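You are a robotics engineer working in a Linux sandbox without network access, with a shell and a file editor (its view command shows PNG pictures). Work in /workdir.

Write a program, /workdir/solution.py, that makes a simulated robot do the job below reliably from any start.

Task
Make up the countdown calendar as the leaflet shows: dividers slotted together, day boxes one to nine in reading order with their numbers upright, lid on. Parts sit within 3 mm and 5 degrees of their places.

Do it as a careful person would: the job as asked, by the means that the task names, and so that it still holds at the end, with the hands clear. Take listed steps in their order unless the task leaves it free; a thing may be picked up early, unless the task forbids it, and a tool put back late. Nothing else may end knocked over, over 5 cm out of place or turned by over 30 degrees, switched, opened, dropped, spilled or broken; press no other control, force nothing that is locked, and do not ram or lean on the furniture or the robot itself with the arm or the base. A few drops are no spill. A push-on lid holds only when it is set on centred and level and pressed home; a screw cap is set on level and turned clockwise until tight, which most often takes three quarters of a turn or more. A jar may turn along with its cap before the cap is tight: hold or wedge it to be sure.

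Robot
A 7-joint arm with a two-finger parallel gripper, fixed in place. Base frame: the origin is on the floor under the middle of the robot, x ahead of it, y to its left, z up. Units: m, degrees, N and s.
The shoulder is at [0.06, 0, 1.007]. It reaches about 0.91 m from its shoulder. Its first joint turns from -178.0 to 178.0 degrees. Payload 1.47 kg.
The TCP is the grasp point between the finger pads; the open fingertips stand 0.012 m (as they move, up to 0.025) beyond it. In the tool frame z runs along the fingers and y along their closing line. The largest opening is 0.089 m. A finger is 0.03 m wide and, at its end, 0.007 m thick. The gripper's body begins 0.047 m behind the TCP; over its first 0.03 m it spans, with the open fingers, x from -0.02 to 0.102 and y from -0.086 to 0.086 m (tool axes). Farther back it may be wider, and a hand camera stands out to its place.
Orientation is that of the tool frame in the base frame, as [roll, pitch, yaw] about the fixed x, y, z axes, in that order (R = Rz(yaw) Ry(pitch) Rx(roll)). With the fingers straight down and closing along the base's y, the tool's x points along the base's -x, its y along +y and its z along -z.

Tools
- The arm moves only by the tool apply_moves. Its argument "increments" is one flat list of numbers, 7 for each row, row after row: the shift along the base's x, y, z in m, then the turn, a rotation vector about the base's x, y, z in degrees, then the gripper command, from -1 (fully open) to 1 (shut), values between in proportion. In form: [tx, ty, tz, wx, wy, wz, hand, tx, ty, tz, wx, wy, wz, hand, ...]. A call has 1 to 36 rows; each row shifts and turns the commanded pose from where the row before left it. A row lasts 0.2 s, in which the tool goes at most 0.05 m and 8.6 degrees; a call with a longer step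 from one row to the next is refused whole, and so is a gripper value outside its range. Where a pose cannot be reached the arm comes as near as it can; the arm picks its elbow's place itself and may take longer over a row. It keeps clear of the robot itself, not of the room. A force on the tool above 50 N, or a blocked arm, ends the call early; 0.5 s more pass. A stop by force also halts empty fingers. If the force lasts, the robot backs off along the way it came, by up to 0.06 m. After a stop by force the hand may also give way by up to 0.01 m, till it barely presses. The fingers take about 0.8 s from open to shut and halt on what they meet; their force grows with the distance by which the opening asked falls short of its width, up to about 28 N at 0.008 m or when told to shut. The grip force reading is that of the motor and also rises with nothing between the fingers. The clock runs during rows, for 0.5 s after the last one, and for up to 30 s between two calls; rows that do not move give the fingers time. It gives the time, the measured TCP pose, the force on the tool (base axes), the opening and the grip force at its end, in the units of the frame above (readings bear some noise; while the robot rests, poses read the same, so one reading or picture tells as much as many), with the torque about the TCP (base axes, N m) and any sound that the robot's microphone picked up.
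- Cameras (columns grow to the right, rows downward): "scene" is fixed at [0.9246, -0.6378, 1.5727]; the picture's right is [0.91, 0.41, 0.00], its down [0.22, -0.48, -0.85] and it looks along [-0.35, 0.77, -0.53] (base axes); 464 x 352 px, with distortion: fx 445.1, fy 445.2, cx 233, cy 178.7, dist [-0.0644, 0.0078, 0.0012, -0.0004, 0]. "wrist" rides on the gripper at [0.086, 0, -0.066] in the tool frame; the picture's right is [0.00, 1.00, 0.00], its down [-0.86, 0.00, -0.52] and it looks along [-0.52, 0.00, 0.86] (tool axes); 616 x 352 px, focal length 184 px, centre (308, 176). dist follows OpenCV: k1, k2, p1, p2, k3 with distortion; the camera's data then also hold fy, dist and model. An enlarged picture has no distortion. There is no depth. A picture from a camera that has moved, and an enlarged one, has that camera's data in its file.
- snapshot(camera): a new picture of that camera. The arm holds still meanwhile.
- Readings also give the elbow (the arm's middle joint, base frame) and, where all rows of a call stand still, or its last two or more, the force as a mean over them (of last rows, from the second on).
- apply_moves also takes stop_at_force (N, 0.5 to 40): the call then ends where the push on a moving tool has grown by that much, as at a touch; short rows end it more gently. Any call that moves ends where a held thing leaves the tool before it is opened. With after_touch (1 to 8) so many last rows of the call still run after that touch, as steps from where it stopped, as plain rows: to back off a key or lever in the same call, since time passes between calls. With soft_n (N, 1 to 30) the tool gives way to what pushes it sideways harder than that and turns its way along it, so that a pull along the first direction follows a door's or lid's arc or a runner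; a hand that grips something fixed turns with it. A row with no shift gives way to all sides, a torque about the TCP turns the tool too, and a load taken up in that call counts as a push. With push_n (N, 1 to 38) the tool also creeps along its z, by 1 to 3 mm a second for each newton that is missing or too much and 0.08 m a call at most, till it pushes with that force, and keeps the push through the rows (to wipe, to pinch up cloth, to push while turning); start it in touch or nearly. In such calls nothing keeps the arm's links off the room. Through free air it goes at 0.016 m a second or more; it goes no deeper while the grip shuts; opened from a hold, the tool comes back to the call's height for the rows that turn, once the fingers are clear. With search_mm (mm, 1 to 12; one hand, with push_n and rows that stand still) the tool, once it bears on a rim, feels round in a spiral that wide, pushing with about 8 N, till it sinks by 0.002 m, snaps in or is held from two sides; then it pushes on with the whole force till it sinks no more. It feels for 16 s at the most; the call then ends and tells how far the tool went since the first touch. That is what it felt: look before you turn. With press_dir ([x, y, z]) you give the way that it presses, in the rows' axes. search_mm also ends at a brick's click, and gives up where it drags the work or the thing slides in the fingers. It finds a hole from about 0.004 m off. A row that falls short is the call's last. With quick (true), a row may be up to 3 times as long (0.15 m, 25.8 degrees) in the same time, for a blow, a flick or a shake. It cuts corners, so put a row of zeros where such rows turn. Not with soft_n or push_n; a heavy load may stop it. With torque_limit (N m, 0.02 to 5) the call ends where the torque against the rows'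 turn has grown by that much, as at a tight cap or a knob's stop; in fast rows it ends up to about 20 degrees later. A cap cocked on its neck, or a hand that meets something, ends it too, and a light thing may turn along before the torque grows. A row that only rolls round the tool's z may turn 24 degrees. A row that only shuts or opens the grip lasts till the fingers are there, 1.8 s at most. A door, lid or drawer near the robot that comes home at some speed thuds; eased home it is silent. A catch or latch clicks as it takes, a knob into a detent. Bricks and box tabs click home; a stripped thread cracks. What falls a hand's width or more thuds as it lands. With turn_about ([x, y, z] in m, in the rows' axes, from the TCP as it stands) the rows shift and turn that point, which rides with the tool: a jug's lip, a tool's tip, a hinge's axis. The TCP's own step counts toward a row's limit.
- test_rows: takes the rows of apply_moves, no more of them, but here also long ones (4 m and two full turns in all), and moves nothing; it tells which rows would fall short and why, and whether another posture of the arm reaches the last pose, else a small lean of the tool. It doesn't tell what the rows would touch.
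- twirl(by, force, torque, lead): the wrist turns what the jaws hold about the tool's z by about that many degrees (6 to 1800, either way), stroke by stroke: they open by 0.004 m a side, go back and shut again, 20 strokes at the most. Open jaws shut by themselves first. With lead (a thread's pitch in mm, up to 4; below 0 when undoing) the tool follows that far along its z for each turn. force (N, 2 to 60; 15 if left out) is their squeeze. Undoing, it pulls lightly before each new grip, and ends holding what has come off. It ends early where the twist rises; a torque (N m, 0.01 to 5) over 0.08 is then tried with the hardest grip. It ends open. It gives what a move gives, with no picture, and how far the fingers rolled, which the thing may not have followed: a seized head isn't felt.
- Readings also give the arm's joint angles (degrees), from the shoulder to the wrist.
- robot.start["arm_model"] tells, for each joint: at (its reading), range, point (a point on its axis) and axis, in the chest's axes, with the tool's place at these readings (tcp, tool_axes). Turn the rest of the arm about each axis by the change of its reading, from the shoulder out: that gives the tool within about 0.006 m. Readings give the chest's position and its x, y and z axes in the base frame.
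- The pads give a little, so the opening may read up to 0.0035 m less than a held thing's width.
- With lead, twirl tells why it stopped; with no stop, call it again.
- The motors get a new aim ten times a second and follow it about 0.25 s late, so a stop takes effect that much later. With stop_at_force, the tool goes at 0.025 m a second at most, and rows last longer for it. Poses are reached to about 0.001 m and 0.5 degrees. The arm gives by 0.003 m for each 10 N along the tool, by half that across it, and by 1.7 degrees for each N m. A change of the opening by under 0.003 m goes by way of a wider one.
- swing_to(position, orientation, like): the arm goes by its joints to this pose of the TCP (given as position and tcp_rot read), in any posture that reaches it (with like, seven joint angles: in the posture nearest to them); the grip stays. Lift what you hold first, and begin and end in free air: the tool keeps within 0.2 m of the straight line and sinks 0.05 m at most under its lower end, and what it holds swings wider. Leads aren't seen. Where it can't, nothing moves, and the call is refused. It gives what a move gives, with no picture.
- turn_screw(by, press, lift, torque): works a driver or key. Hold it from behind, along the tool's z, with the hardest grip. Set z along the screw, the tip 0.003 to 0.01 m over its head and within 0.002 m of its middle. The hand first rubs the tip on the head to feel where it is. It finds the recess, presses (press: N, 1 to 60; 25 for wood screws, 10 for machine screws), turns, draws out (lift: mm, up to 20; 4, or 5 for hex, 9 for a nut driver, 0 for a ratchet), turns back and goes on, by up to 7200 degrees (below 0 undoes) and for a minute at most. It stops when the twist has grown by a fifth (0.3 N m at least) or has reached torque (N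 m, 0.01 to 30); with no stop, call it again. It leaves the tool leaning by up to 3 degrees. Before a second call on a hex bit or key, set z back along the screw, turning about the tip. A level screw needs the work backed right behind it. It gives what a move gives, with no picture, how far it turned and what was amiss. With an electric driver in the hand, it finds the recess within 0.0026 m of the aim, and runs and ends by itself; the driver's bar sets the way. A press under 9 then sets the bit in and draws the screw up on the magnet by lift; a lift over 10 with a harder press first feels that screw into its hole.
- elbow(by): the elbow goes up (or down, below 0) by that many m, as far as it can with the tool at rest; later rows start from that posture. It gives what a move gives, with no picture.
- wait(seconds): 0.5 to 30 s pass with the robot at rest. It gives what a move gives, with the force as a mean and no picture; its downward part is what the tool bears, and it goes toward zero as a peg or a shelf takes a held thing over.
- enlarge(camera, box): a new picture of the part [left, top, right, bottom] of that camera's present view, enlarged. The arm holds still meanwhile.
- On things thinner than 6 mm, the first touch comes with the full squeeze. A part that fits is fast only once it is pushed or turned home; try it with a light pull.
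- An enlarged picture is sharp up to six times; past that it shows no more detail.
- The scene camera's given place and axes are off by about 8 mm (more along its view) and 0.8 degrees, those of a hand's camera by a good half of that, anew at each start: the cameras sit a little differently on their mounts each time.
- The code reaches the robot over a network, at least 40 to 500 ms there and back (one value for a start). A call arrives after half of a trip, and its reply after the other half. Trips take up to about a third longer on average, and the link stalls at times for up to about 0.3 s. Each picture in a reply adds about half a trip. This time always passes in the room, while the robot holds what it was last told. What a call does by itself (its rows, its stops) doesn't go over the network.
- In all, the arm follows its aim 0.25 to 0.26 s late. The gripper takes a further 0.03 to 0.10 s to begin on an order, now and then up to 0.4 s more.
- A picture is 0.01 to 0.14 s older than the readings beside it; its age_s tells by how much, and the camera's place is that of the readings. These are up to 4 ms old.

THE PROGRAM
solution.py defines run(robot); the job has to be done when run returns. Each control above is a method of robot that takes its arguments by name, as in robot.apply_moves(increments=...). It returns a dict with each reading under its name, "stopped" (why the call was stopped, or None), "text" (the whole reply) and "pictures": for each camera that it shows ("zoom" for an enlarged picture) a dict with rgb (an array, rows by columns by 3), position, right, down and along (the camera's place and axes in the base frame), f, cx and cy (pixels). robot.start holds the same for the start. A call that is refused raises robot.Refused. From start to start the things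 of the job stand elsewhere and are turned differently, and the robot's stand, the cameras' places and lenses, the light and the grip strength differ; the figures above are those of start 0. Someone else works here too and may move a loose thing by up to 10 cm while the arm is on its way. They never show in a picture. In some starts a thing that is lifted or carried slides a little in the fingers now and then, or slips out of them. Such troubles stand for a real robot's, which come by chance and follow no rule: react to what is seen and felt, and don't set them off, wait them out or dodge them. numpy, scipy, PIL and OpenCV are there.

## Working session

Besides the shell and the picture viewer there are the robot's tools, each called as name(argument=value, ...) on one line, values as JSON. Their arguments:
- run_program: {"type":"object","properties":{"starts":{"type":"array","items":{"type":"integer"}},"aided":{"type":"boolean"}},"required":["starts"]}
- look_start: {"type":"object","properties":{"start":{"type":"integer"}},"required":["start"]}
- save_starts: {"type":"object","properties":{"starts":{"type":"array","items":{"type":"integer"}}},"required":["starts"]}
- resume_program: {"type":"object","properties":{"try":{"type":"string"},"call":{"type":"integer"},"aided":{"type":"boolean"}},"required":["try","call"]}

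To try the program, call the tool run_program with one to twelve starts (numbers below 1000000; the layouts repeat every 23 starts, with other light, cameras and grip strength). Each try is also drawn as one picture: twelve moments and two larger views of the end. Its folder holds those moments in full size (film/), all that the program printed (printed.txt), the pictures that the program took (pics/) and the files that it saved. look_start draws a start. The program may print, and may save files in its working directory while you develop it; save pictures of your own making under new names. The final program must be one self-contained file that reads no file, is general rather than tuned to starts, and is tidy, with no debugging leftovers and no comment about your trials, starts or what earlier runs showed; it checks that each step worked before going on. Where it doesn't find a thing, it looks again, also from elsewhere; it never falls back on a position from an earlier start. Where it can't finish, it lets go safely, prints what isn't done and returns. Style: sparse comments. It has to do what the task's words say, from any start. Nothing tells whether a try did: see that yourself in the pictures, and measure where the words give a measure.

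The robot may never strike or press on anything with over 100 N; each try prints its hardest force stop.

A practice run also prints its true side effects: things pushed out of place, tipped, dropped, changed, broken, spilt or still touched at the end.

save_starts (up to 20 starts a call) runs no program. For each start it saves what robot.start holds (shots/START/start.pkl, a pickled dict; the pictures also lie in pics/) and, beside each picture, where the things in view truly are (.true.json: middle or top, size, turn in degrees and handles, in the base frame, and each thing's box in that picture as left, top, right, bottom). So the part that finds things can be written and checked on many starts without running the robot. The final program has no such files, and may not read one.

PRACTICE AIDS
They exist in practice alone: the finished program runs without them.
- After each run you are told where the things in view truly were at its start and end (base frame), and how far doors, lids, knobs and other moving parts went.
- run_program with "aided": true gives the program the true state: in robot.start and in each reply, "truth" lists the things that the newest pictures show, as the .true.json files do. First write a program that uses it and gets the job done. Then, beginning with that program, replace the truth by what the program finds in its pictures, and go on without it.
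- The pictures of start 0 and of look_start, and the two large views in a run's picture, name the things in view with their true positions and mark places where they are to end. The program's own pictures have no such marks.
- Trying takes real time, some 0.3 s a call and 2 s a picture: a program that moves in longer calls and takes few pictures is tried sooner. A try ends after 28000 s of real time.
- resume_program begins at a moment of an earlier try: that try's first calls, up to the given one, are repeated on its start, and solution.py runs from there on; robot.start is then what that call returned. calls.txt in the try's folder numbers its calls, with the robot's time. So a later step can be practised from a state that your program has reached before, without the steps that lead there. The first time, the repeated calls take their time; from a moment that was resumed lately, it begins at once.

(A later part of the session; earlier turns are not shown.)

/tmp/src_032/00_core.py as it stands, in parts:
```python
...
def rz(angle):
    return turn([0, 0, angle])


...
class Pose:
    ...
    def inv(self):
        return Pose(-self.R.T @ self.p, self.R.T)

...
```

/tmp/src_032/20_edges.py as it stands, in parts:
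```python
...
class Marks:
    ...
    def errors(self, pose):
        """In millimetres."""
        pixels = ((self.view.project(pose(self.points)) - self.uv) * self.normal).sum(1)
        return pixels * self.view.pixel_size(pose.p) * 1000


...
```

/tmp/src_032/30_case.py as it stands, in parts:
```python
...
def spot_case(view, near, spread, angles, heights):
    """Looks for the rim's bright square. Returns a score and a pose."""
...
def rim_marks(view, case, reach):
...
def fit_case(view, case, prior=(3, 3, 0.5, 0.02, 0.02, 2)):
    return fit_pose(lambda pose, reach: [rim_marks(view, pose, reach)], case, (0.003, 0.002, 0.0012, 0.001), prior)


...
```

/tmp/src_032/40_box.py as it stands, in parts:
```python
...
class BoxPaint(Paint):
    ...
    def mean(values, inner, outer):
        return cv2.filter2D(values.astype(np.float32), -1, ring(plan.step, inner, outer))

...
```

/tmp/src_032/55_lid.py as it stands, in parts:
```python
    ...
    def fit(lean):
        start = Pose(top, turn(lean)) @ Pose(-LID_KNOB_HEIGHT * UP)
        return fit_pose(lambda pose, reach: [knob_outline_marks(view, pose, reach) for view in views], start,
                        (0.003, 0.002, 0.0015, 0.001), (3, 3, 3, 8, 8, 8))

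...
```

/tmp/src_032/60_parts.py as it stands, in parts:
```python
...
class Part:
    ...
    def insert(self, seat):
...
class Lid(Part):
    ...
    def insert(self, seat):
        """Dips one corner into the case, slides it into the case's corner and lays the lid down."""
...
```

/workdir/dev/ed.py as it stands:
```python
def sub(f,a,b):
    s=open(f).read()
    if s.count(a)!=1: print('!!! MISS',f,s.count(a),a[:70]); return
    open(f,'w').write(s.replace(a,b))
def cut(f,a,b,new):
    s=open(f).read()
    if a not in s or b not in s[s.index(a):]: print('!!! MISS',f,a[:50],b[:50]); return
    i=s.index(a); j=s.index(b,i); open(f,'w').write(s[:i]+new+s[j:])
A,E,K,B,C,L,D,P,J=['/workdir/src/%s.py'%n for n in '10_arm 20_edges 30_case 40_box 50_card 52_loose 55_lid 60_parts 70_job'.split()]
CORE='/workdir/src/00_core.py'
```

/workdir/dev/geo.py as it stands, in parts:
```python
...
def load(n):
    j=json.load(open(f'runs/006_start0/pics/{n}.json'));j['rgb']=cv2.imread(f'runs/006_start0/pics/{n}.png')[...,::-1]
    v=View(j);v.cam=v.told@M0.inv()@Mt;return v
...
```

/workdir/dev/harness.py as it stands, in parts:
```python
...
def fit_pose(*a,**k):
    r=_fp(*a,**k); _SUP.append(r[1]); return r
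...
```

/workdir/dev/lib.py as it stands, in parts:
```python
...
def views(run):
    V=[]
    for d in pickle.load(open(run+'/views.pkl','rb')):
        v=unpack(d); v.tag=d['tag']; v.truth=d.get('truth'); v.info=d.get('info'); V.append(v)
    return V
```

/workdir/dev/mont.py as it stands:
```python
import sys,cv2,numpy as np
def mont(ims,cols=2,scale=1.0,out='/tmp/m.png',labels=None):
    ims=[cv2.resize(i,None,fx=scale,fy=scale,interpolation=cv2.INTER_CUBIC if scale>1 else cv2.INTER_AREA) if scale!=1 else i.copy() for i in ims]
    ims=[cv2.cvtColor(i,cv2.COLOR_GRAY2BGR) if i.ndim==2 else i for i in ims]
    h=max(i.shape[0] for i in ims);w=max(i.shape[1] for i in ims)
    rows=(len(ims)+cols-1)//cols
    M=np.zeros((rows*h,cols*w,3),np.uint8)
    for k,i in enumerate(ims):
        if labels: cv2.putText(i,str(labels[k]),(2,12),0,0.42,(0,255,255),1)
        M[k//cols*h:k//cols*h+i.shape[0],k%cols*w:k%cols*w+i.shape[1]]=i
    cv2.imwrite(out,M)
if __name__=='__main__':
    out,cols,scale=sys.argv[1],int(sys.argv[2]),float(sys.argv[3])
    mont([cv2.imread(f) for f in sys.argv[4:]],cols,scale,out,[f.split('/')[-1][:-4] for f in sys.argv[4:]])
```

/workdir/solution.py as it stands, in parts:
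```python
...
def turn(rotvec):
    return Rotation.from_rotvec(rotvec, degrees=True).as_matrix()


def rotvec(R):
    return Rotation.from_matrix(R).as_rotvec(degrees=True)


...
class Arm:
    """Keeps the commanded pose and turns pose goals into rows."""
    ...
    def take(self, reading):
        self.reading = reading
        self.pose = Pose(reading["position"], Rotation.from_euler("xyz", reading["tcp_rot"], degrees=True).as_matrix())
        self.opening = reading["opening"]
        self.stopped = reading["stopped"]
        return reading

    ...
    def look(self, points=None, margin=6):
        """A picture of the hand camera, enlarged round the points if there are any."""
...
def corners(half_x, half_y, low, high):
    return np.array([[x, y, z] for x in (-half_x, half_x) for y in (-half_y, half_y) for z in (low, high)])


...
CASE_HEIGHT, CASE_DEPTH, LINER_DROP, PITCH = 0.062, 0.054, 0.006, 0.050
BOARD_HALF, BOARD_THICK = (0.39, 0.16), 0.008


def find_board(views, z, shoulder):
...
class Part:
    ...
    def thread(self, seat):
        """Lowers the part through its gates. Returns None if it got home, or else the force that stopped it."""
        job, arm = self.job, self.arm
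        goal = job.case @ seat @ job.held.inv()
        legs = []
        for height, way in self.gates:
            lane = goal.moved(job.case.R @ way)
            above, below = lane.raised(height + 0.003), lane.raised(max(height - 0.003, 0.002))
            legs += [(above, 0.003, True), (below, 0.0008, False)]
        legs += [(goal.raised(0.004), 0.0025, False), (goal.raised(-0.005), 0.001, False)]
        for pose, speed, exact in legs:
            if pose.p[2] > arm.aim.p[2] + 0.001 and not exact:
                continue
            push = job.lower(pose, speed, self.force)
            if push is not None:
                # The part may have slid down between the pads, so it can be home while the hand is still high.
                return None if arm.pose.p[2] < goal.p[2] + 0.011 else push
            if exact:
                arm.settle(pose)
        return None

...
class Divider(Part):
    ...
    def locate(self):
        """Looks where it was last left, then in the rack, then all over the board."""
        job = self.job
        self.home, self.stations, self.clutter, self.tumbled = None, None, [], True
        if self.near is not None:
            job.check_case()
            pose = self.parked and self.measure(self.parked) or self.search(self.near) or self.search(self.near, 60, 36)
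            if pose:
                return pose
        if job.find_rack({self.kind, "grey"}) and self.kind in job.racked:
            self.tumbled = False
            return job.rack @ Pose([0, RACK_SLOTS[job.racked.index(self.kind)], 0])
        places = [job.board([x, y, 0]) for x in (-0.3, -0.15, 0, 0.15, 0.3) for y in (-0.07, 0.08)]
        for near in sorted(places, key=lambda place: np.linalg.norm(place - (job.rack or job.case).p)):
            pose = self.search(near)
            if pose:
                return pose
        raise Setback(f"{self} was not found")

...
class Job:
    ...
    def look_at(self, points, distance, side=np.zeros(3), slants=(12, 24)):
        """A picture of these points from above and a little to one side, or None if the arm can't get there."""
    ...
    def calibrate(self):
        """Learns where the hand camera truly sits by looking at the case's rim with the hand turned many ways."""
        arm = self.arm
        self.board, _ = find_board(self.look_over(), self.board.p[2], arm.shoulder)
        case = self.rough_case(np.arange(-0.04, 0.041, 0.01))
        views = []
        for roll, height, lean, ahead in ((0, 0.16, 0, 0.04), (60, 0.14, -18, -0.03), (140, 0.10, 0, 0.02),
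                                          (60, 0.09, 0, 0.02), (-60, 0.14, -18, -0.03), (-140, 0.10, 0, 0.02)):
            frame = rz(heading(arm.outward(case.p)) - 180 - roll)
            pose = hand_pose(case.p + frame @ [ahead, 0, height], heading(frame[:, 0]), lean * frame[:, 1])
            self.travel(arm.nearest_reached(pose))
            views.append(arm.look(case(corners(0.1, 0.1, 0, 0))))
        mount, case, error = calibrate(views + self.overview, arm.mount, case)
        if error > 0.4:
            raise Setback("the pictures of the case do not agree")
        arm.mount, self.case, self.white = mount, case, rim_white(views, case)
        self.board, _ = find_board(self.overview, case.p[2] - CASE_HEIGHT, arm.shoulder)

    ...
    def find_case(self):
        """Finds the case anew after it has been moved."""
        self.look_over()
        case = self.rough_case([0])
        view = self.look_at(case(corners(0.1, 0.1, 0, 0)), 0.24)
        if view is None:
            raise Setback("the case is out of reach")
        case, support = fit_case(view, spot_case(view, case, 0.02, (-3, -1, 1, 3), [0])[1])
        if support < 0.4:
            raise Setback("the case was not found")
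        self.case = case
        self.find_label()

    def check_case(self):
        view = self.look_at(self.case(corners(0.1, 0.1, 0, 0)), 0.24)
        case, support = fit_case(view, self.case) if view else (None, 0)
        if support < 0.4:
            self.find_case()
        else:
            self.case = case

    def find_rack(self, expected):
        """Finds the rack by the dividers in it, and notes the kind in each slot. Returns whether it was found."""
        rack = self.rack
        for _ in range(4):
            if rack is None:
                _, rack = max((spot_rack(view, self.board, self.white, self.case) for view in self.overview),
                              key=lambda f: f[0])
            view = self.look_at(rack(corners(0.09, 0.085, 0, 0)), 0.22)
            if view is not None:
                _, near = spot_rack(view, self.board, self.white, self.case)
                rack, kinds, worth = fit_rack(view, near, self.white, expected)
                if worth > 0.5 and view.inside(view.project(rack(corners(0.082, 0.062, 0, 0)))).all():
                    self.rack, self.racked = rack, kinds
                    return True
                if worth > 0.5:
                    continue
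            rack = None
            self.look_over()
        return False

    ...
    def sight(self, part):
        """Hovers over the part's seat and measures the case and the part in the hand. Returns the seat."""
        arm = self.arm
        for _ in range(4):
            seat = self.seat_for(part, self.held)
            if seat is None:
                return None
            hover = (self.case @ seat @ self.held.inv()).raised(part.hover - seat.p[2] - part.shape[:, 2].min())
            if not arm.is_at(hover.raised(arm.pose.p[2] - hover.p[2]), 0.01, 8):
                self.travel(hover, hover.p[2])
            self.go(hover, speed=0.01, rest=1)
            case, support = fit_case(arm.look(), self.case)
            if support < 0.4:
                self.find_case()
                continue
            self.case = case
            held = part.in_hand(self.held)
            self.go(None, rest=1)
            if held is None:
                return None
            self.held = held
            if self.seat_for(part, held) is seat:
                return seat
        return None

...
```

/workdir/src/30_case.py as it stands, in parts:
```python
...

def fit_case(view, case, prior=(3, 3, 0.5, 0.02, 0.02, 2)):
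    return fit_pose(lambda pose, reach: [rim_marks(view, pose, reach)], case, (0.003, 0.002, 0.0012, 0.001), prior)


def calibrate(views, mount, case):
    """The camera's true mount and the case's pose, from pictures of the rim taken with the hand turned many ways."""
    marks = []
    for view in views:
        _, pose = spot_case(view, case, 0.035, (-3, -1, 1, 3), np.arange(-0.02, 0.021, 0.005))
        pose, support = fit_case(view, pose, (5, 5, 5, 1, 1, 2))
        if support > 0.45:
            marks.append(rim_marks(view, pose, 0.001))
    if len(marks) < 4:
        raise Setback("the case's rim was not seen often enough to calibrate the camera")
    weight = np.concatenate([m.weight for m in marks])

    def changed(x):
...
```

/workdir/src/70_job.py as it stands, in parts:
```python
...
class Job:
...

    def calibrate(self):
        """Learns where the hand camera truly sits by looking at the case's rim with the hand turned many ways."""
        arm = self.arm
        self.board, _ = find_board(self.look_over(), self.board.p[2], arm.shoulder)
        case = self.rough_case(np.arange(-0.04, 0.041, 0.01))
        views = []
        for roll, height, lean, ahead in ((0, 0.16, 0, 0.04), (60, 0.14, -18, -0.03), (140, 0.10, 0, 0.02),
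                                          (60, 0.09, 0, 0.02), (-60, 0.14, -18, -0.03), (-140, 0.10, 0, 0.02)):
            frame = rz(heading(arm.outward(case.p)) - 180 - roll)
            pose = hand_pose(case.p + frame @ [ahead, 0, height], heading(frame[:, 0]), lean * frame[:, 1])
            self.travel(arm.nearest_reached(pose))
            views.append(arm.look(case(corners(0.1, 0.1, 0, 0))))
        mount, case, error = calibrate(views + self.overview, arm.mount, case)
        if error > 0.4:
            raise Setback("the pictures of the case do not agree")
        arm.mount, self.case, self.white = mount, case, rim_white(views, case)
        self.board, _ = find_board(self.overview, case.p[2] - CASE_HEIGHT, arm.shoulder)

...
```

View /tmp/m.png

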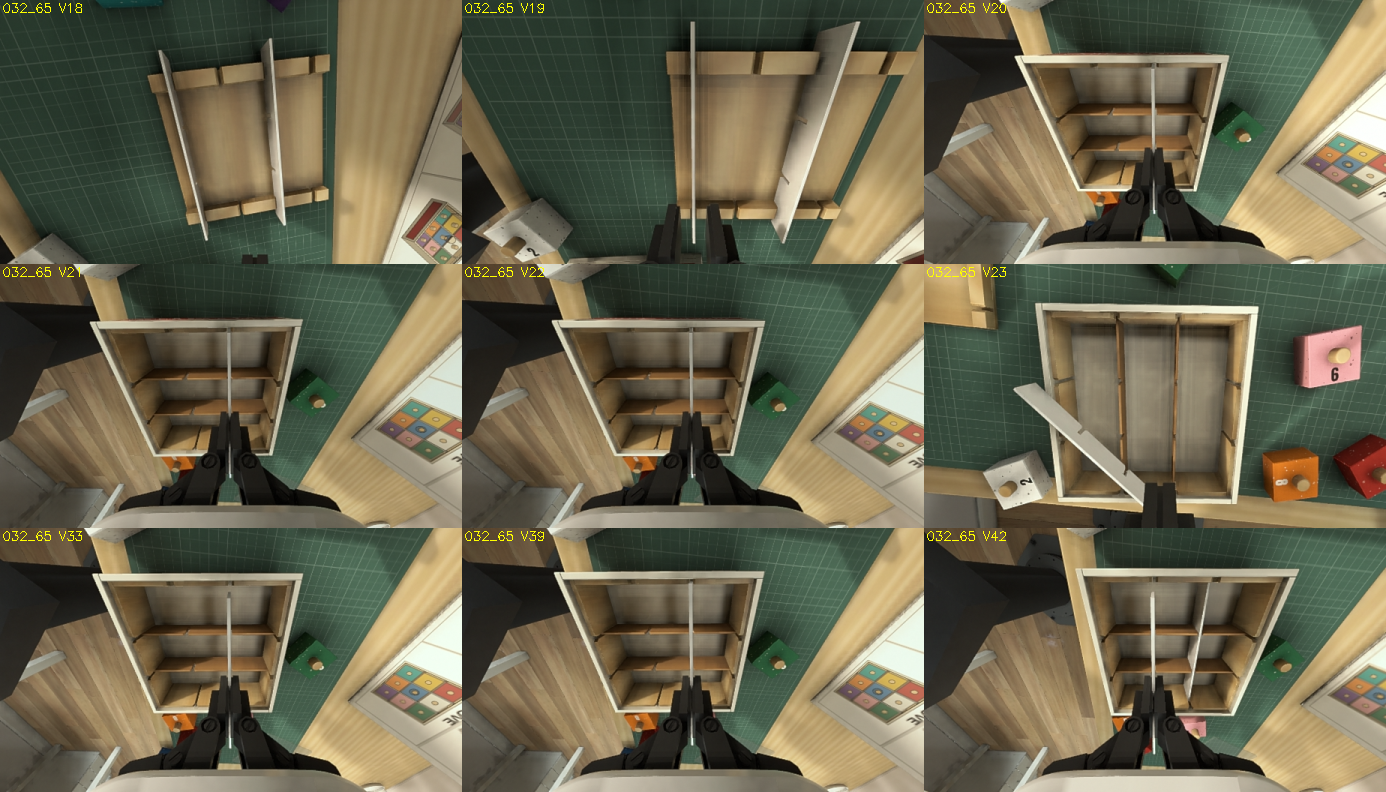

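```bash
cd /workdir && cat > dev/t_case.py <<'EOF'
import sys; sys.path.insert(0,'/workdir/dev')
from lib import *
V=views('/workdir/runs/032_start65')
for i,v in enumerate(V[:62]):
    if not v.tag.endswith('sight') and 'sight' not in v.tag.split('/')[-1:] and 'locate'!=v.tag.split('/')[-1]: continue
    if v.size[0]!=616 or abs(v.f[0]-184)>30: continue
    c=Pose(*v.info['case']); T=[t for t in v.truth if t['name']=='calendar case']
    if not T: continue
    t=np.array(T[0]['centre'])
    p,s=fit_case(v,c)
    alt=[fit_case(v,c@Pose(d)) for d in ([.005,0,0],[-.005,0,0],[0,.005,0],[0,-.005,0])]
    q,s2=max(alt,key=lambda f:f[1])
    print(i,v.tag,'prior',(c.R.T@(c.p-t))[:2]*1e3,'fit',(c.R.T@(p.p-t))[:2]*1e3,'z %.1f %.2f'%(p.p[2]*1e3,s),'alt',(c.R.T@(q.p-t))[:2]*1e3,'%.2f'%s2)
EOF
python dev/t_case.py
```

```text
14 make_up/sight prior [ 0.38 -0.14] fit [ 0.17 -0.27] z 809.2 0.85 alt [ 3.81 -0.28] 0.72
17 make_up/sight prior [ 0.17 -0.27] fit [-0.14 -0.28] z 809.4 0.91 alt [ 5.38 -0.3 ] 0.75
20 make_up/sight prior [-0.14 -0.28] fit [ 0.37 -0.56] z 809.7 0.86 alt [0.37 2.93] 0.67
21 make_up/sight prior [-0.82  2.37] fit [-0.32  0.07] z 809.4 0.84 alt [-0.39  8.55] 0.67
22 make_up/sight prior [-0.74  3.65] fit [0.19 2.85] z 809.4 0.64 alt [ 0.2 -0.2] 0.80
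33 make_up/sight prior [0.53 6.92] fit [0.65 8.74] z 809.3 0.67 alt [ 0.66 -0.05] 0.92
34 make_up/sight prior [0.66 8.74] fit [0.64 8.94] z 809.6 0.68 alt [0.64 3.65] 0.67
39 make_up/sight prior [-0.25  6.36] fit [-0.06  7.21] z 809.4 0.66 alt [-0.07 -0.46] 0.91
42 make_up/sight prior [-0.06  7.21] fit [-0.12  7.41] z 809.5 0.66 alt [-0.13  3.47] 0.68
43 make_up/sight prior [-0.12  7.42] fit [-0.11  8.36] z 809.5 0.66 alt [-0.12  3.19] 0.69
44 make_up/sight prior [-0.12  8.36] fit [-0.11  8.09] z 809.4 0.66 alt [-0.11  3.14] 0.67
47 make_up/sight prior [-0.11  8.09] fit [-0.09 11.15] z 809.5 0.65 alt [-0.09 -0.19] 0.85
49 make_up/sight prior [-0.09 11.15] fit [-0.06 10.86] z 809.2 0.66 alt [-0.06 10.55] 0.66
51 make_up/sight prior [-0.07 10.86] fit [-0.05  8.22] z 809.5 0.65 alt [-0.05  5.14] 0.64
58 make_up/sight prior [-0.05  8.22] fit [ 0.07 11.46] z 809.3 0.64 alt [0.06 0.26] 0.85
60 make_up/sight prior [ 0.06 11.46] fit [ 0.13 10.59] z 809.4 0.64 alt [0.13 9.66] 0.64
```

```bash
cd /workdir && cat > /tmp/e.py <<'EOF'
import sys; sys.path.insert(0,'/workdir/dev')
from ed import *
cut(K,"def fit_case(","def calibrate(",'''def fit_case(view, case, prior=(3, 3, 0.5, 0.02, 0.02, 2)):
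    """The support is that of the worse pair of opposite walls, since one pair alone leaves the case free to slide."""
    case, _ = fit_pose(lambda pose, reach: [rim_marks(view, pose, reach)], case, (0.003, 0.002, 0.0012, 0.001), prior)
    marks = rim_marks(view, case, 0.001)
    worth = marks.weight / (1 + (marks.errors(case) / 0.5) ** 2)
    sides = np.abs(marks.points[:, 0]) > np.abs(marks.points[:, 1])
    return case, min(worth[pair].sum() / max(pair.sum(), 30) for pair in (sides, ~sides))


def follow_case(view, case):
    """The case where it was last seen or close by, and the support that it has."""
    _, slid = spot_case(view, case, 0.03, (-6, -3, 0, 3, 6), [0])
    return max((fit_case(view, start) for start in (case, slid)), key=lambda fit: fit[1])


''')
EOF
python /tmp/e.py
cat > dev/t_case.py <<'EOF'
import sys,time; sys.path.insert(0,'/workdir/dev')
from lib import *
rng=np.random.default_rng(0)
rows=[]
for run in sys.argv[1:]:
    V=views(run); out=[]
    for i,v in enumerate(V[:110]):
        if not v.tag.endswith('sight'): continue
        c=Pose(*v.info['case']); T=[t for t in v.truth if t['name']=='calendar case']
        if not T: continue
        t=np.array(T[0]['centre'])
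        p,s=follow_case(v,c); e=np.linalg.norm((p.p-t)[:2])*1e3
        d=np.zeros(3); d[rng.integers(2)]=rng.choice([-1,1])*rng.uniform(0.004,0.025)
        p2,s2=follow_case(v,p@Pose(d,rz(rng.uniform(-3,3)))); e2=np.linalg.norm((p2.p-p.p)[:2])*1e3
        p3,s3=fit_case(v,p@Pose(d)); e3=np.linalg.norm((p3.p-p.p)[:2])*1e3
        d=np.zeros(3); d[rng.integers(2)]=rng.choice([-1,1])*rng.uniform(0.04,0.1)
        p4,s4=follow_case(v,p@Pose(d)); e4=np.linalg.norm((p4.p-p.p)[:2])*1e3
        rows.append((e,s,e2,s2,e3,s3,e4,s4))
        if e>1.5 or s<0.55 or e2>1 or (e3>1.5 and s3>0.4) or (e4>1.5 and s4>0.4): print(run[-7:],i,v.info['part'],np.array(rows[-1]))
R=np.array(rows); print(len(R),'good support pct',np.percentile(R[:,1],[0,1,5,50]),'stuck',np.percentile(R[R[:,4]>1.5,5],[50,90,99,100]),'far',np.percentile(R[R[:,6]>1.5,7],[50,90,99,100]))
EOF
time python dev/t_case.py runs/032_start* runs/027_start*
```

```text
start56 18 a grey divider [0.29 0.88 0.   0.89 3.58 0.4  0.   0.89]
start56 24 day box 1 [0.27 0.85 0.   0.85 6.33 0.19 2.63 0.78]
start56 63 day box 5 [0.81 0.89 0.   0.9  6.88 0.41 0.   0.9 ]
start57 41 day box 1 [ 0.57  0.52  0.    0.52 23.52  0.07  0.    0.52]
start57 50 day box 1 [ 0.49  0.54  0.    0.54 10.12  0.36  0.    0.54]
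start59 15 a brown divider [ 0.48  0.9   0.    0.9  18.21  0.06 11.36  0.45]
start59 44 day box 5 [ 0.09  0.9   0.    0.9  19.97  0.17 46.74  0.44]
start60 12 a brown divider [ 0.74  0.8   0.    0.8  11.45  0.49  0.    0.8 ]
start60 24 day box 1 [0.54 0.74 0.   0.74 8.34 0.44 0.   0.74]
start60 44 day box 5 [0.31 0.79 0.   0.79 6.65 0.44 0.   0.79]
start60 64 day box 9 [ 0.22  0.82  0.    0.82 12.32  0.45  0.    0.82]
start62 50 day box 6 [ 0.06  0.48  0.    0.48 22.56  0.04  0.    0.48]
start63 15 a brown divider [ 0.66  0.94  0.    0.94 11.83  0.55 11.83  0.55]
start63 39 day box 4 [ 0.71  0.61  0.    0.61 11.16  0.41  0.    0.61]
start63 54 day box 7 [ 0.19  0.64  0.    0.64 15.46  0.11  8.81  0.5 ]
start63 65 day box 9 [ 0.38  0.82  0.    0.82 15.6   0.12  9.42  0.55]
start64 34 day box 3 [ 0.41  0.76  0.    0.76 13.32  0.17 64.92  0.57]
start46 24 day box 1 [ 0.38  0.45  0.    0.45 11.17  0.2  53.16  0.26]
start46 34 day box 3 [ 0.37  0.53  0.    0.53  6.78  0.1  79.    0.4 ]
start48 15 brown divider [0.35 0.82 0.   0.82 9.66 0.44 0.   0.82]
start49 15 brown divider [ 0.38  0.76  0.    0.76  7.8   0.15 11.8   0.53]
start49 49 day box 6 [ 0.37  0.72  0.    0.72 10.47  0.21  9.3   0.42]
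start50 39 day box 1 [ 0.22  0.7   0.    0.7   3.66  0.37 63.41  0.64]
start50 58 day box 4 [0.47 0.74 0.   0.74 7.55 0.47 0.   0.74]
start50 78 day box 8 [ 0.32  0.79  0.    0.79 12.74  0.42  0.    0.79]
start50 91 lid [ 0.14  0.79  0.    0.79 13.43  0.08  2.29  0.44]
start54 24 day box 1 [ 0.66  0.66  0.    0.65 20.82  0.15 64.01  0.67]
start54 46 day box 5 [0.6  0.86 0.   0.86 7.59 0.43 0.   0.86]
start55 48 day box 5 [ 0.51  0.74  0.    0.74 23.23  0.19 49.91  0.47]
326 good support pct [0.45 0.53 0.62 0.79] stuck [0.15 0.32 0.45 0.55] far [0.32 0.56 0.74 0.78]
real	3m9.764s
user	3m1.616s
sys	0m6.034s
```

```bash
cd /workdir && cat > /tmp/e.py <<'EOF'
import sys; sys.path.insert(0,'/workdir/dev')
from ed import *
cut(K,"def follow_case(","def calibrate(",'''def follow_case(view, case):
    """The case where it was last seen or where it has slid to, and the support that it has."""
    starts = [case] + [spot_case(view, case, spread, range(-9, 10, 3), [0])[1] for spread in (0.025, 0.12)]
    fits = [fit_case(view, start) for start in starts]
    return max(fits, key=lambda fit: fit[1] - 2 * np.linalg.norm(fit[0].p - case.p))


''')
EOF
python /tmp/e.py
cat > dev/t_case.py <<'EOF'
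import sys,time; sys.path.insert(0,'/workdir/dev')
from lib import *
rng=np.random.default_rng(0)
rows=[]
for run in sys.argv[1:]:
    V=views(run); out=[]
    c=Pose(*V[14].info['case']); sup=[]
    for v in V[:9]:
        v.cam=v.tool@(V[14].tool.inv()@V[14].cam); sup.append(fit_case(v,c,(5,5,5,1,1,2))[1])
    print(run[-7:],'cal',np.array(sup))
    for i,v in enumerate(V[:110]):
        if not v.tag.endswith('sight') or i%2: continue
        c=Pose(*v.info['case']); T=[t for t in v.truth if t['name']=='calendar case']
        if not T: continue
        t=np.array(T[0]['centre']); t0=time.time()
        p,s=follow_case(v,c); e=np.linalg.norm((p.p-t)[:2])*1e3; dt=time.time()-t0
        d=np.zeros(3); d[rng.integers(2)]=rng.choice([-1,1])*rng.uniform(0.04,0.1)
        p4,s4=follow_case(v,p@Pose(d)); e4=np.linalg.norm((p4.p-p.p)[:2])*1e3
        rows.append((e,s,e4,s4,dt))
        if e>1.5 or s<0.5 or e4>1.5: print(run[-7:],i,v.info['part'],np.array(rows[-1]))
R=np.array(rows); print(len(R),'good support pct',np.percentile(R[:,1],[0,1,5,50]),R[:,4].mean())
EOF
(python dev/t_case.py runs/032_start* > /tmp/a.txt &  python dev/t_case.py runs/027_start* > /tmp/b.txt; wait); cat /tmp/a.txt /tmp/b.txt; cat dev/moved.py
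```

```text
start56 cal [0.84 0.91 0.87 0.93 0.9  0.94 0.93 0.89 0.95]
start57 cal [0.87 0.68 0.75 0.98 0.84 0.95 0.98 0.92 0.96]
start58 cal [0.81 0.74 0.83 0.95 0.93 0.95 0.95 0.9  0.97]
start59 cal [0.79 0.87 0.83 0.94 0.89 0.96 0.97 0.9  0.97]
start60 cal [0.81 0.83 0.86 0.95 0.93 0.96 0.96 0.89 0.95]
start61 cal [0.87 0.89 0.84 0.97 0.94 0.96 0.96 0.9  0.98]
start62 cal [0.64 0.68 0.59 0.91 0.87 0.9  0.91 0.86 0.93]
start62 50 day box 6 [0.06 0.48 0.   0.48 0.33]
start63 cal [0.75 0.82 0.81 0.99 0.94 0.97 0.96 0.92 0.97]
start64 cal [0.9  0.86 0.78 0.88 0.92 0.94 0.92 0.9  0.98]
start65 cal [0.77 0.63 0.74 0.92 0.81 0.91 0.9  0.88 0.91]
start66 cal [0.74 0.77 0.69 0.97 0.91 0.95 0.96 0.86 0.9 ]
start67 cal [0.73 0.84 0.89 0.92 0.95 0.93 0.91 0.89 0.94]
98 good support pct [0.48 0.54 0.62 0.78] 0.36018344090909377
start46 cal [0.64 0.61 0.74 0.95 0.9  0.91 0.92 0.89 0.94]
start46 24 day box 1 [ 0.38  0.45 97.22  0.28  0.26]
start47 cal [0.73 0.59 0.74 0.96 0.91 0.93 0.94 0.87 0.98]
start48 cal [0.85 0.88 0.85 0.98 0.94 0.97 0.97 0.9  0.97]
start49 cal [0.82 0.81 0.85 0.97 0.85 0.97 0.96 0.92 0.94]
start50 cal [0.9  0.88 0.82 0.95 0.91 0.97 0.96 0.89 0.97]
start51 cal [0.81 0.86 0.85 0.94 0.96 0.97 0.96 0.91 0.97]
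start52 cal [0.73 0.75 0.84 0.92 0.95 0.92 0.93 0.91 0.93]
start53 cal [0.62 0.66 0.66 0.9  0.85 0.88 0.88 0.85 0.93]
start54 cal [0.78 0.88 0.81 0.97 0.83 0.95 0.97 0.87 0.95]
start55 cal [0.81 0.89 0.86 0.96 0.94 0.97 0.96 0.91 0.97]
70 good support pct [0.45 0.5  0.58 0.78] 0.3700858967644828
import pickle,sys,glob,numpy as np
for f in sorted(glob.glob('/workdir/runs/%s/views.pkl'%sys.argv[1])):
    last=None
    for i,d in enumerate(pickle.load(open(f,'rb'))):
        for t in d['truth'] or []:
            if t['name']=='calendar case':
                now=np.array([*np.array(t['centre'][:2])*1e3,t['yaw']])
                if last is not None and (np.linalg.norm((now-last)[:2])>3 or abs(now[2]-last[2])>1.5): print(f.split('/')[-2],'V%d..%d'%(k,i),d['tag'],d['info']['part'],'call',c,d['info']['call'],now-last)
                last=now; k=i; c=d['info']['call']
```

```bash
cd /workdir && sed -n '1768,1800p' runs/032_start65/log.txt | sed 's/P(/(/g; s/^ *//' | cut -c1-230; grep -n -E '^(6118|6119|612[0-9]|613[0-9])' runs/032_start65/calls.txt | cut -c1-200; python - <<'EOF'
import pickle
s=pickle.load(open('/workdir/shots/0/start.pkl','rb'))
print(s['arm_model']['range'])
EOF
```

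```text
lower bears: part (-9.7 -166.6 14.7 y100.1 t0.1) F [-0.2 -0.5 2.1]
lower bears: part (-9.0 -199.5 3.1 y120.3 t0.6) F [0.3 0.3 1.5]
lower bears: part (21.5 -214.2 16.4 y120.3 t0.5) F [-0.1 -0.1 2.3]
lower bears: part (-15.7 -230.2 -0.3 y120.2 t0.7) F [-0.3 1.3 2.0]
!! 6101 stopped in row 4: the held thing left the tool; the commanded pose is now the measured one open 0
lower RAISED Setback('day box 5 slipped out of the fingers') 
locate (530.8 199.2 770.7 y103.9 t90.0) ERR [0.3 -0.4 -0.3] yaw 88.9 tilt 90.0/90 sup 0.30 V506
choose_grasp 93 (4.9 -18.3 21.2 y-75.0 t80.0) 12.8 tumbled slant 18 roll -139
confirm (530.8 199.2 770.7 y103.9 t90.0) ERR [0.3 -0.4 -0.3] yaw 88.9 tilt 90.0/90 sup 0.41 0.30 V506
pick (5.2 -18.8 21.4 y-75.1 t79.5) open 12.6
lower bears: part (-24.1 240.1 21.5 y105.6 t31.6) F [-0.4 -0.1 2.0]
lower bears: part (-12.8 275.3 10.6 y105.4 t31.3) F [0.0 -0.3 2.0]
lower bears: part (5.2 304.5 16.5 y105.4 t31.3) F [0.2 0.4 2.1]
!! short 6138 make_up/put_aside (260.6 479.0 895.6 y148.8 t47.5) (266.8 497.0 877.6 y180.0 t48.0) (93.1 76.1 -42.2 29.7 176 -94.6 -73.8)
put_aside RAISED Setback('a move was stopped: the arm fell short') 
!! short 6139 make_up/put_aside (259.8 478.7 895.8 y148.3 t47.5) (260.6 479.0 898.7 y148.8 t47.5) (93.1 76 -42.1 29.9 175 -94.8 -73.4)
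put_aside RAISED Setback('a move was stopped: the arm fell short') 
!! short 6140 make_up/put_aside (260.5 476.7 896.0 y147.8 t47.5) (266.8 497.0 898.6 y180.0 t48.0) (93.5 75.4 -42.1 31.3 175 -94.3 -73)
!! short 6141 make_up/put_aside/unwind (259.6 476.6 896.0 y147.3 t47.5) (260.5 476.7 1007.4 y147.8 t47.5) (92.5 76.5 -41.9 28.7 176 -95.9 -72.8)
!! short 6142 make_up/put_aside/unwind (259.5 474.3 896.4 y147.0 t47.5) (367.8 272.2 1087.5 y147.3 t47.5) (93.4 75.3 -42 31.6 175 -94.8 -72.4)
unwind RAISED Setback(Refused('it found no way there; nothing moved')) 
!! short 6143 make_up/put_aside (259.9 472.7 896.2 y145.9 t47.3) (266.8 497.0 898.6 y180.0 t48.0) (93 75.5 -41.8 31 176 -95.4 -71.7)
!! short 6144 make_up/put_aside/unwind (259.2 471.5 895.8 y145.4 t47.3) (259.9 472.7 1007.4 y145.9 t47.3) (92.9 75.6 -41.7 31 176 -95.7 -71.4)
!! short 6145 make_up/put_aside/unwind (259.0 469.3 897.0 y144.3 t47.1) (364.4 268.0 1086.9 y145.4 t47.3) (94.1 73.9 -41.9 34.6 176 -94.2 -70.3)
unwind RAISED Setback(Refused('it found no way there; nothing moved')) 
!! short 6146 make_up/put_aside (259.6 468.2 896.5 y143.8 t47.1) (266.8 497.0 898.6 y180.0 t48.0) (93.7 74.3 -41.8 33.9 176 -94.7 -70.1)
!! short 6147 make_up/put_aside/unwind (259.9 467.0 896.5 y143.3 t47.1) (259.6 468.2 1007.4 y143.8 t47.1) (93.3 74.5 -41.7 33.3 176 -95.3 -69.8)
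!! short 6148 make_up/put_aside/unwind (259.1 465.0 896.4 y142.9 t47.1) (361.3 264.6 1086.3 y143.3 t47.1) (93.9 73.9 -41.8 35 176 -94.8 -69.4)
unwind RAISED Setback(Refused('it found no way there; nothing moved')) 
!! short 6149 make_up/put_aside (259.4 463.5 897.0 y142.0 t47.1) (266.8 497.0 898.6 y180.0 t48.0) (93.7 73.9 -41.7 34.9 176 -95.2 -69)
!! short 6150 make_up/put_aside/unwind (259.4 462.7 897.0 y141.4 t46.7) (259.4 463.5 1007.4 y142.0 t47.1) (94 73.2 -41.7 36.2 176 -94.6 -68.4)
!! short 6151 make_up/put_aside/unwind (258.6 459.9 897.1 y140.6 t46.7) (358.3 262.4 1085.1 y141.4 t46.7) (94.4 72.6 -41.7 37.7 176 -94.3 -67.8)
unwind RAISED Setback(Refused('it found no way there; nothing moved')) 
6118:6118 8946.6 s apply_moves
6119:6119 8947.9 s apply_moves
6120:6120 8949.7 s apply_moves
6121:6121 8951.5 s apply_moves
6122:6122 8957.0 s apply_moves
6123:6123 8958.6 s apply_moves
6124:6124 8960.4 s apply_moves
6125:6125 8962.3 s apply_moves
6126:6126 8963.3 s apply_moves
6127:6127 8964.6 s apply_moves
6128:6128 8966.3 s apply_moves
6129:6129 8968.6 s apply_moves
6130:6130 8970.4 s apply_moves
6131:6131 8971.6 s apply_moves
6132:6132 8972.9 s apply_moves
6133:6133 8974.5 s apply_moves
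6134:6134 8976.6 s apply_moves
6135:6135 8978.4 s apply_moves
6136:6136 8979.8 s apply_moves
6137:6137 8985.4 s apply_moves
6138:6138 8987.3 s apply_moves
6139:6139 8988.5 s apply_moves
[[-175.0, 175.0], [-116.0, 118.0], [-175.0, 175.0], [-3.0, 181.0], [-175.0, 175.0], [-95.0, 178.0], [-175.0, 175.0]]
```

```bash
cd /workdir && cat > /tmp/e.py <<'EOF'
import sys; sys.path.insert(0,'/workdir/dev')
from ed import *
sub(J,'''        case, support = fit_case(view, spot_case(view, case, 0.02, (-3, -1, 1, 3), [0])[1])
        if support < 0.4:''','''        case, support = follow_case(view, case)
        if support < 0.35:''')
cut(J,"    def check_case(self):","    def find_rack",'''    def check_case(self, view):
        """Follows small shifts of the case, and returns False if it had to be found anew."""
        case, support = follow_case(view, self.case) if view else (None, 0)
        if support < 0.35 or np.linalg.norm(case.p - self.case.p) > 0.03:
            self.find_case()
            return False
        self.case = case
        return True

''')
sub(J,'''            case, support = fit_case(arm.look(), self.case)
            if support < 0.4:
                self.find_case()
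                continue
            self.case = case
''','''            if not self.check_case(arm.look()):
                continue
''')
sub(P,"            job.check_case()\n","            job.check_case(job.look_at(job.case(CASE_TOP), 0.24))\n")
sub(J,"self.look_at(case(corners(0.1, 0.1, 0, 0)), 0.24)","self.look_at(case(CASE_TOP), 0.24)")
sub(J,"arm.look(case(corners(0.1, 0.1, 0, 0)))","arm.look(case(CASE_TOP))")
sub(K,"BOARD_HALF, BOARD_THICK = (0.39, 0.16), 0.008\n","BOARD_HALF, BOARD_THICK = (0.39, 0.16), 0.008\nCASE_TOP = corners(0.1, 0.1, 0, 0)\n")
sub(P,"goal.p[2] + 0.011 else push","goal.p[2] + 0.022 else push")
EOF
python /tmp/e.py; python dev/unused.py
python - <<'EOF'
import pickle
s=pickle.load(open('/workdir/shots/0/start.pkl','rb'))
for k,v in s['arm_model'].items(): print(k,v)
EOF
cat > dev/x_flip.py <<'EOF'
def fk(arm,q):
    m=arm.robot.start['arm_model']; T=Pose(arm.robot.start['chest position'])
    for a,at,p,ax in zip(q,m['at'],m['point'],m['axis']):
        T=T@Pose(p,turn((a-at)*np.array(ax)))@Pose(-np.array(p))
    return T@Pose(m['tcp'],np.array(m['tool_axes']).T)
def sw(arm,q):
    g=fk(arm,q); ang=Rotation.from_matrix(g.R).as_euler('xyz',degrees=True)
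    try: arm.take(arm.robot.swing_to(position=g.p.tolist(),orientation=ang.tolist(),like=list(map(float,q)))); arm.aim=arm.pose; print('ok',np.round(q),arm.reading['joint angles'],np.round(arm.pose.p,3),np.round(g.p,3),arm.stopped); return True
    except arm.robot.Refused as e: print('refused',np.round(q),np.round(g.p,3),e); return False
def run(robot):
    arm=Arm(robot); q0=np.array(arm.reading['joint angles']); print(q0,fk(arm,q0).p,arm.pose.p,rotvec(fk(arm,q0).R@arm.pose.R.T))
    n=np.array([45,-10,0,105,0,85,0.]); f=np.array([45,-10,0,105,172,-85,150.])
    sw(arm,n)
    if not sw(arm,f):
        for t in (0.25,0.5,0.75,1): sw(arm,n+t*(f-n))
    if not sw(arm,n):
        for t in (0.5,0): sw(arm,n+t*(f-n))
EOF
cat src/*.py dev/x_flip.py > solution.py
```

```text
never read: ['_', 'run']
undefined: set()
attrs never set: []
at [58.22, -28.57, -0.55, 137.72, -0.28, 70.85, -122.18]
range [[-175.0, 175.0], [-116.0, 118.0], [-175.0, 175.0], [-3.0, 181.0], [-175.0, 175.0], [-95.0, 178.0], [-175.0, 175.0]]
point [[0.06, 0.0, 0.0], [0.06, 0.0, 0.0], [-0.0138, -0.1191, 0.2573], [0.0109, -0.0802, 0.2824], [0.1971, 0.215, 0.2433], [0.1971, 0.215, 0.2433], [0.2376, 0.2793, 0.1463]]
axis [[0.0, 0.0, 1.0], [-0.85, 0.5267, 0.0], [-0.2519, -0.4066, 0.8782], [-0.8455, 0.5339, 0.0046], [0.5031, 0.7995, -0.3281], [-0.8464, 0.5326, 0.0], [0.0, -0.0001, -1.0]]
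slides [False, False, False, False, False, False, False]
tcp [0.2375, 0.2793, -0.0035]
tool_axes [[-1.0, 0.0, 0.0], [0.0, 1.0, -0.0001], [0.0, -0.0001, -1.0]]
```

run_program(starts=[19], aided=true)

```text
start 19: the program ran to its end; ended at 15 s after 3 calls; force stops 0; side effects: none; picture: runs/033_start19/film.png
truly, at the start (base frame, m): calendar case middle [0.38, 0.391, 0.779], turned -131.0 degrees; divider middle [0.293, 0.626, 0.771], turned -45.0 degrees; divider middle [0.35, 0.682, 0.771], turned -45.0 degrees; divider middle [0.265, 0.598, 0.771], turned -45.0 degrees; divider middle [0.322, 0.654, 0.771], turned -45.0 degrees; day box middle [0.511, 0.199, 0.77], turned 87.0 degrees; day box middle [0.211, 0.422, 0.77], turned 69.0 degrees; day box middle [0.472, 0.489, 0.77], turned 104.0 degrees; day box middle [0.072, 0.666, 0.769], turned -163.0 degrees; day box middle [0.533, 0.076, 0.768], turned -126.0 degrees; day box middle [0.528, 0.327, 0.77], turned -28.0 degrees; day box middle [0.16, 0.684, 0.77], turned 43.0 degrees; day box middle [0.44, 0.245, 0.77], turned -120.0 degrees; day box middle [0.241, 0.762, 0.77], turned -82.0 degrees; calendar lid middle [0.72, 0.28, 0.76], turned -73.0 degrees; card stand middle [0.308, 0.64, 0.758], turned -45.0 degrees
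truly, at the end (base frame, m): calendar case middle [0.38, 0.391, 0.779], turned -131.0 degrees; divider middle [0.293, 0.626, 0.771], turned -45.0 degrees; divider middle [0.265, 0.598, 0.771], turned -45.0 degrees; day box middle [0.511, 0.199, 0.77], turned 87.0 degrees; day box middle [0.211, 0.422, 0.77], turned 69.0 degrees; day box middle [0.472, 0.489, 0.77], turned 104.0 degrees; day box middle [0.072, 0.666, 0.769], turned -163.0 degrees; day box middle [0.533, 0.076, 0.768], turned -126.0 degrees; day box middle [0.528, 0.327, 0.77], turned -28.0 degrees; day box middle [0.16, 0.684, 0.77], turned 43.0 degrees; day box middle [0.44, 0.245, 0.77], turned -120.0 degrees; day box middle [0.241, 0.762, 0.77], turned -82.0 degrees; calendar lid middle [0.72, 0.28, 0.76], turned -73.0 degrees; project board middle [0.414, 0.442, 0.744], turned -45.0 degrees
[ 87.1  -3.8   0.2 113.4   0.   70.4 -92.7] [0.08159498 0.4571666  1.01428668] [0.0819 0.4572 1.0141] [-0.01053493 -0.01092069 -0.00671099]
ok [ 45. -10.   0. 105.   0.  85.   0.] [47.9, -10.1, -2.7, 105.1, -0.3, 84.9, 0.2] [0.36  0.3   1.105] [0.36  0.3   1.105] None
ok [ 45. -10.   0. 105. 172. -85. 150.] [38.2, -10.0, 5.7, 104.9, 172.9, -85.0, 148.7] [0.278 0.168 1.108] [0.278 0.168 1.108] None
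ok [ 45. -10.   0. 105.   0.  85.   0.] [46.9, -9.8, -1.8, 104.6, -0.2, 85.3, 0.2] [0.361 0.3   1.106] [0.36  0.3   1.105] None
```

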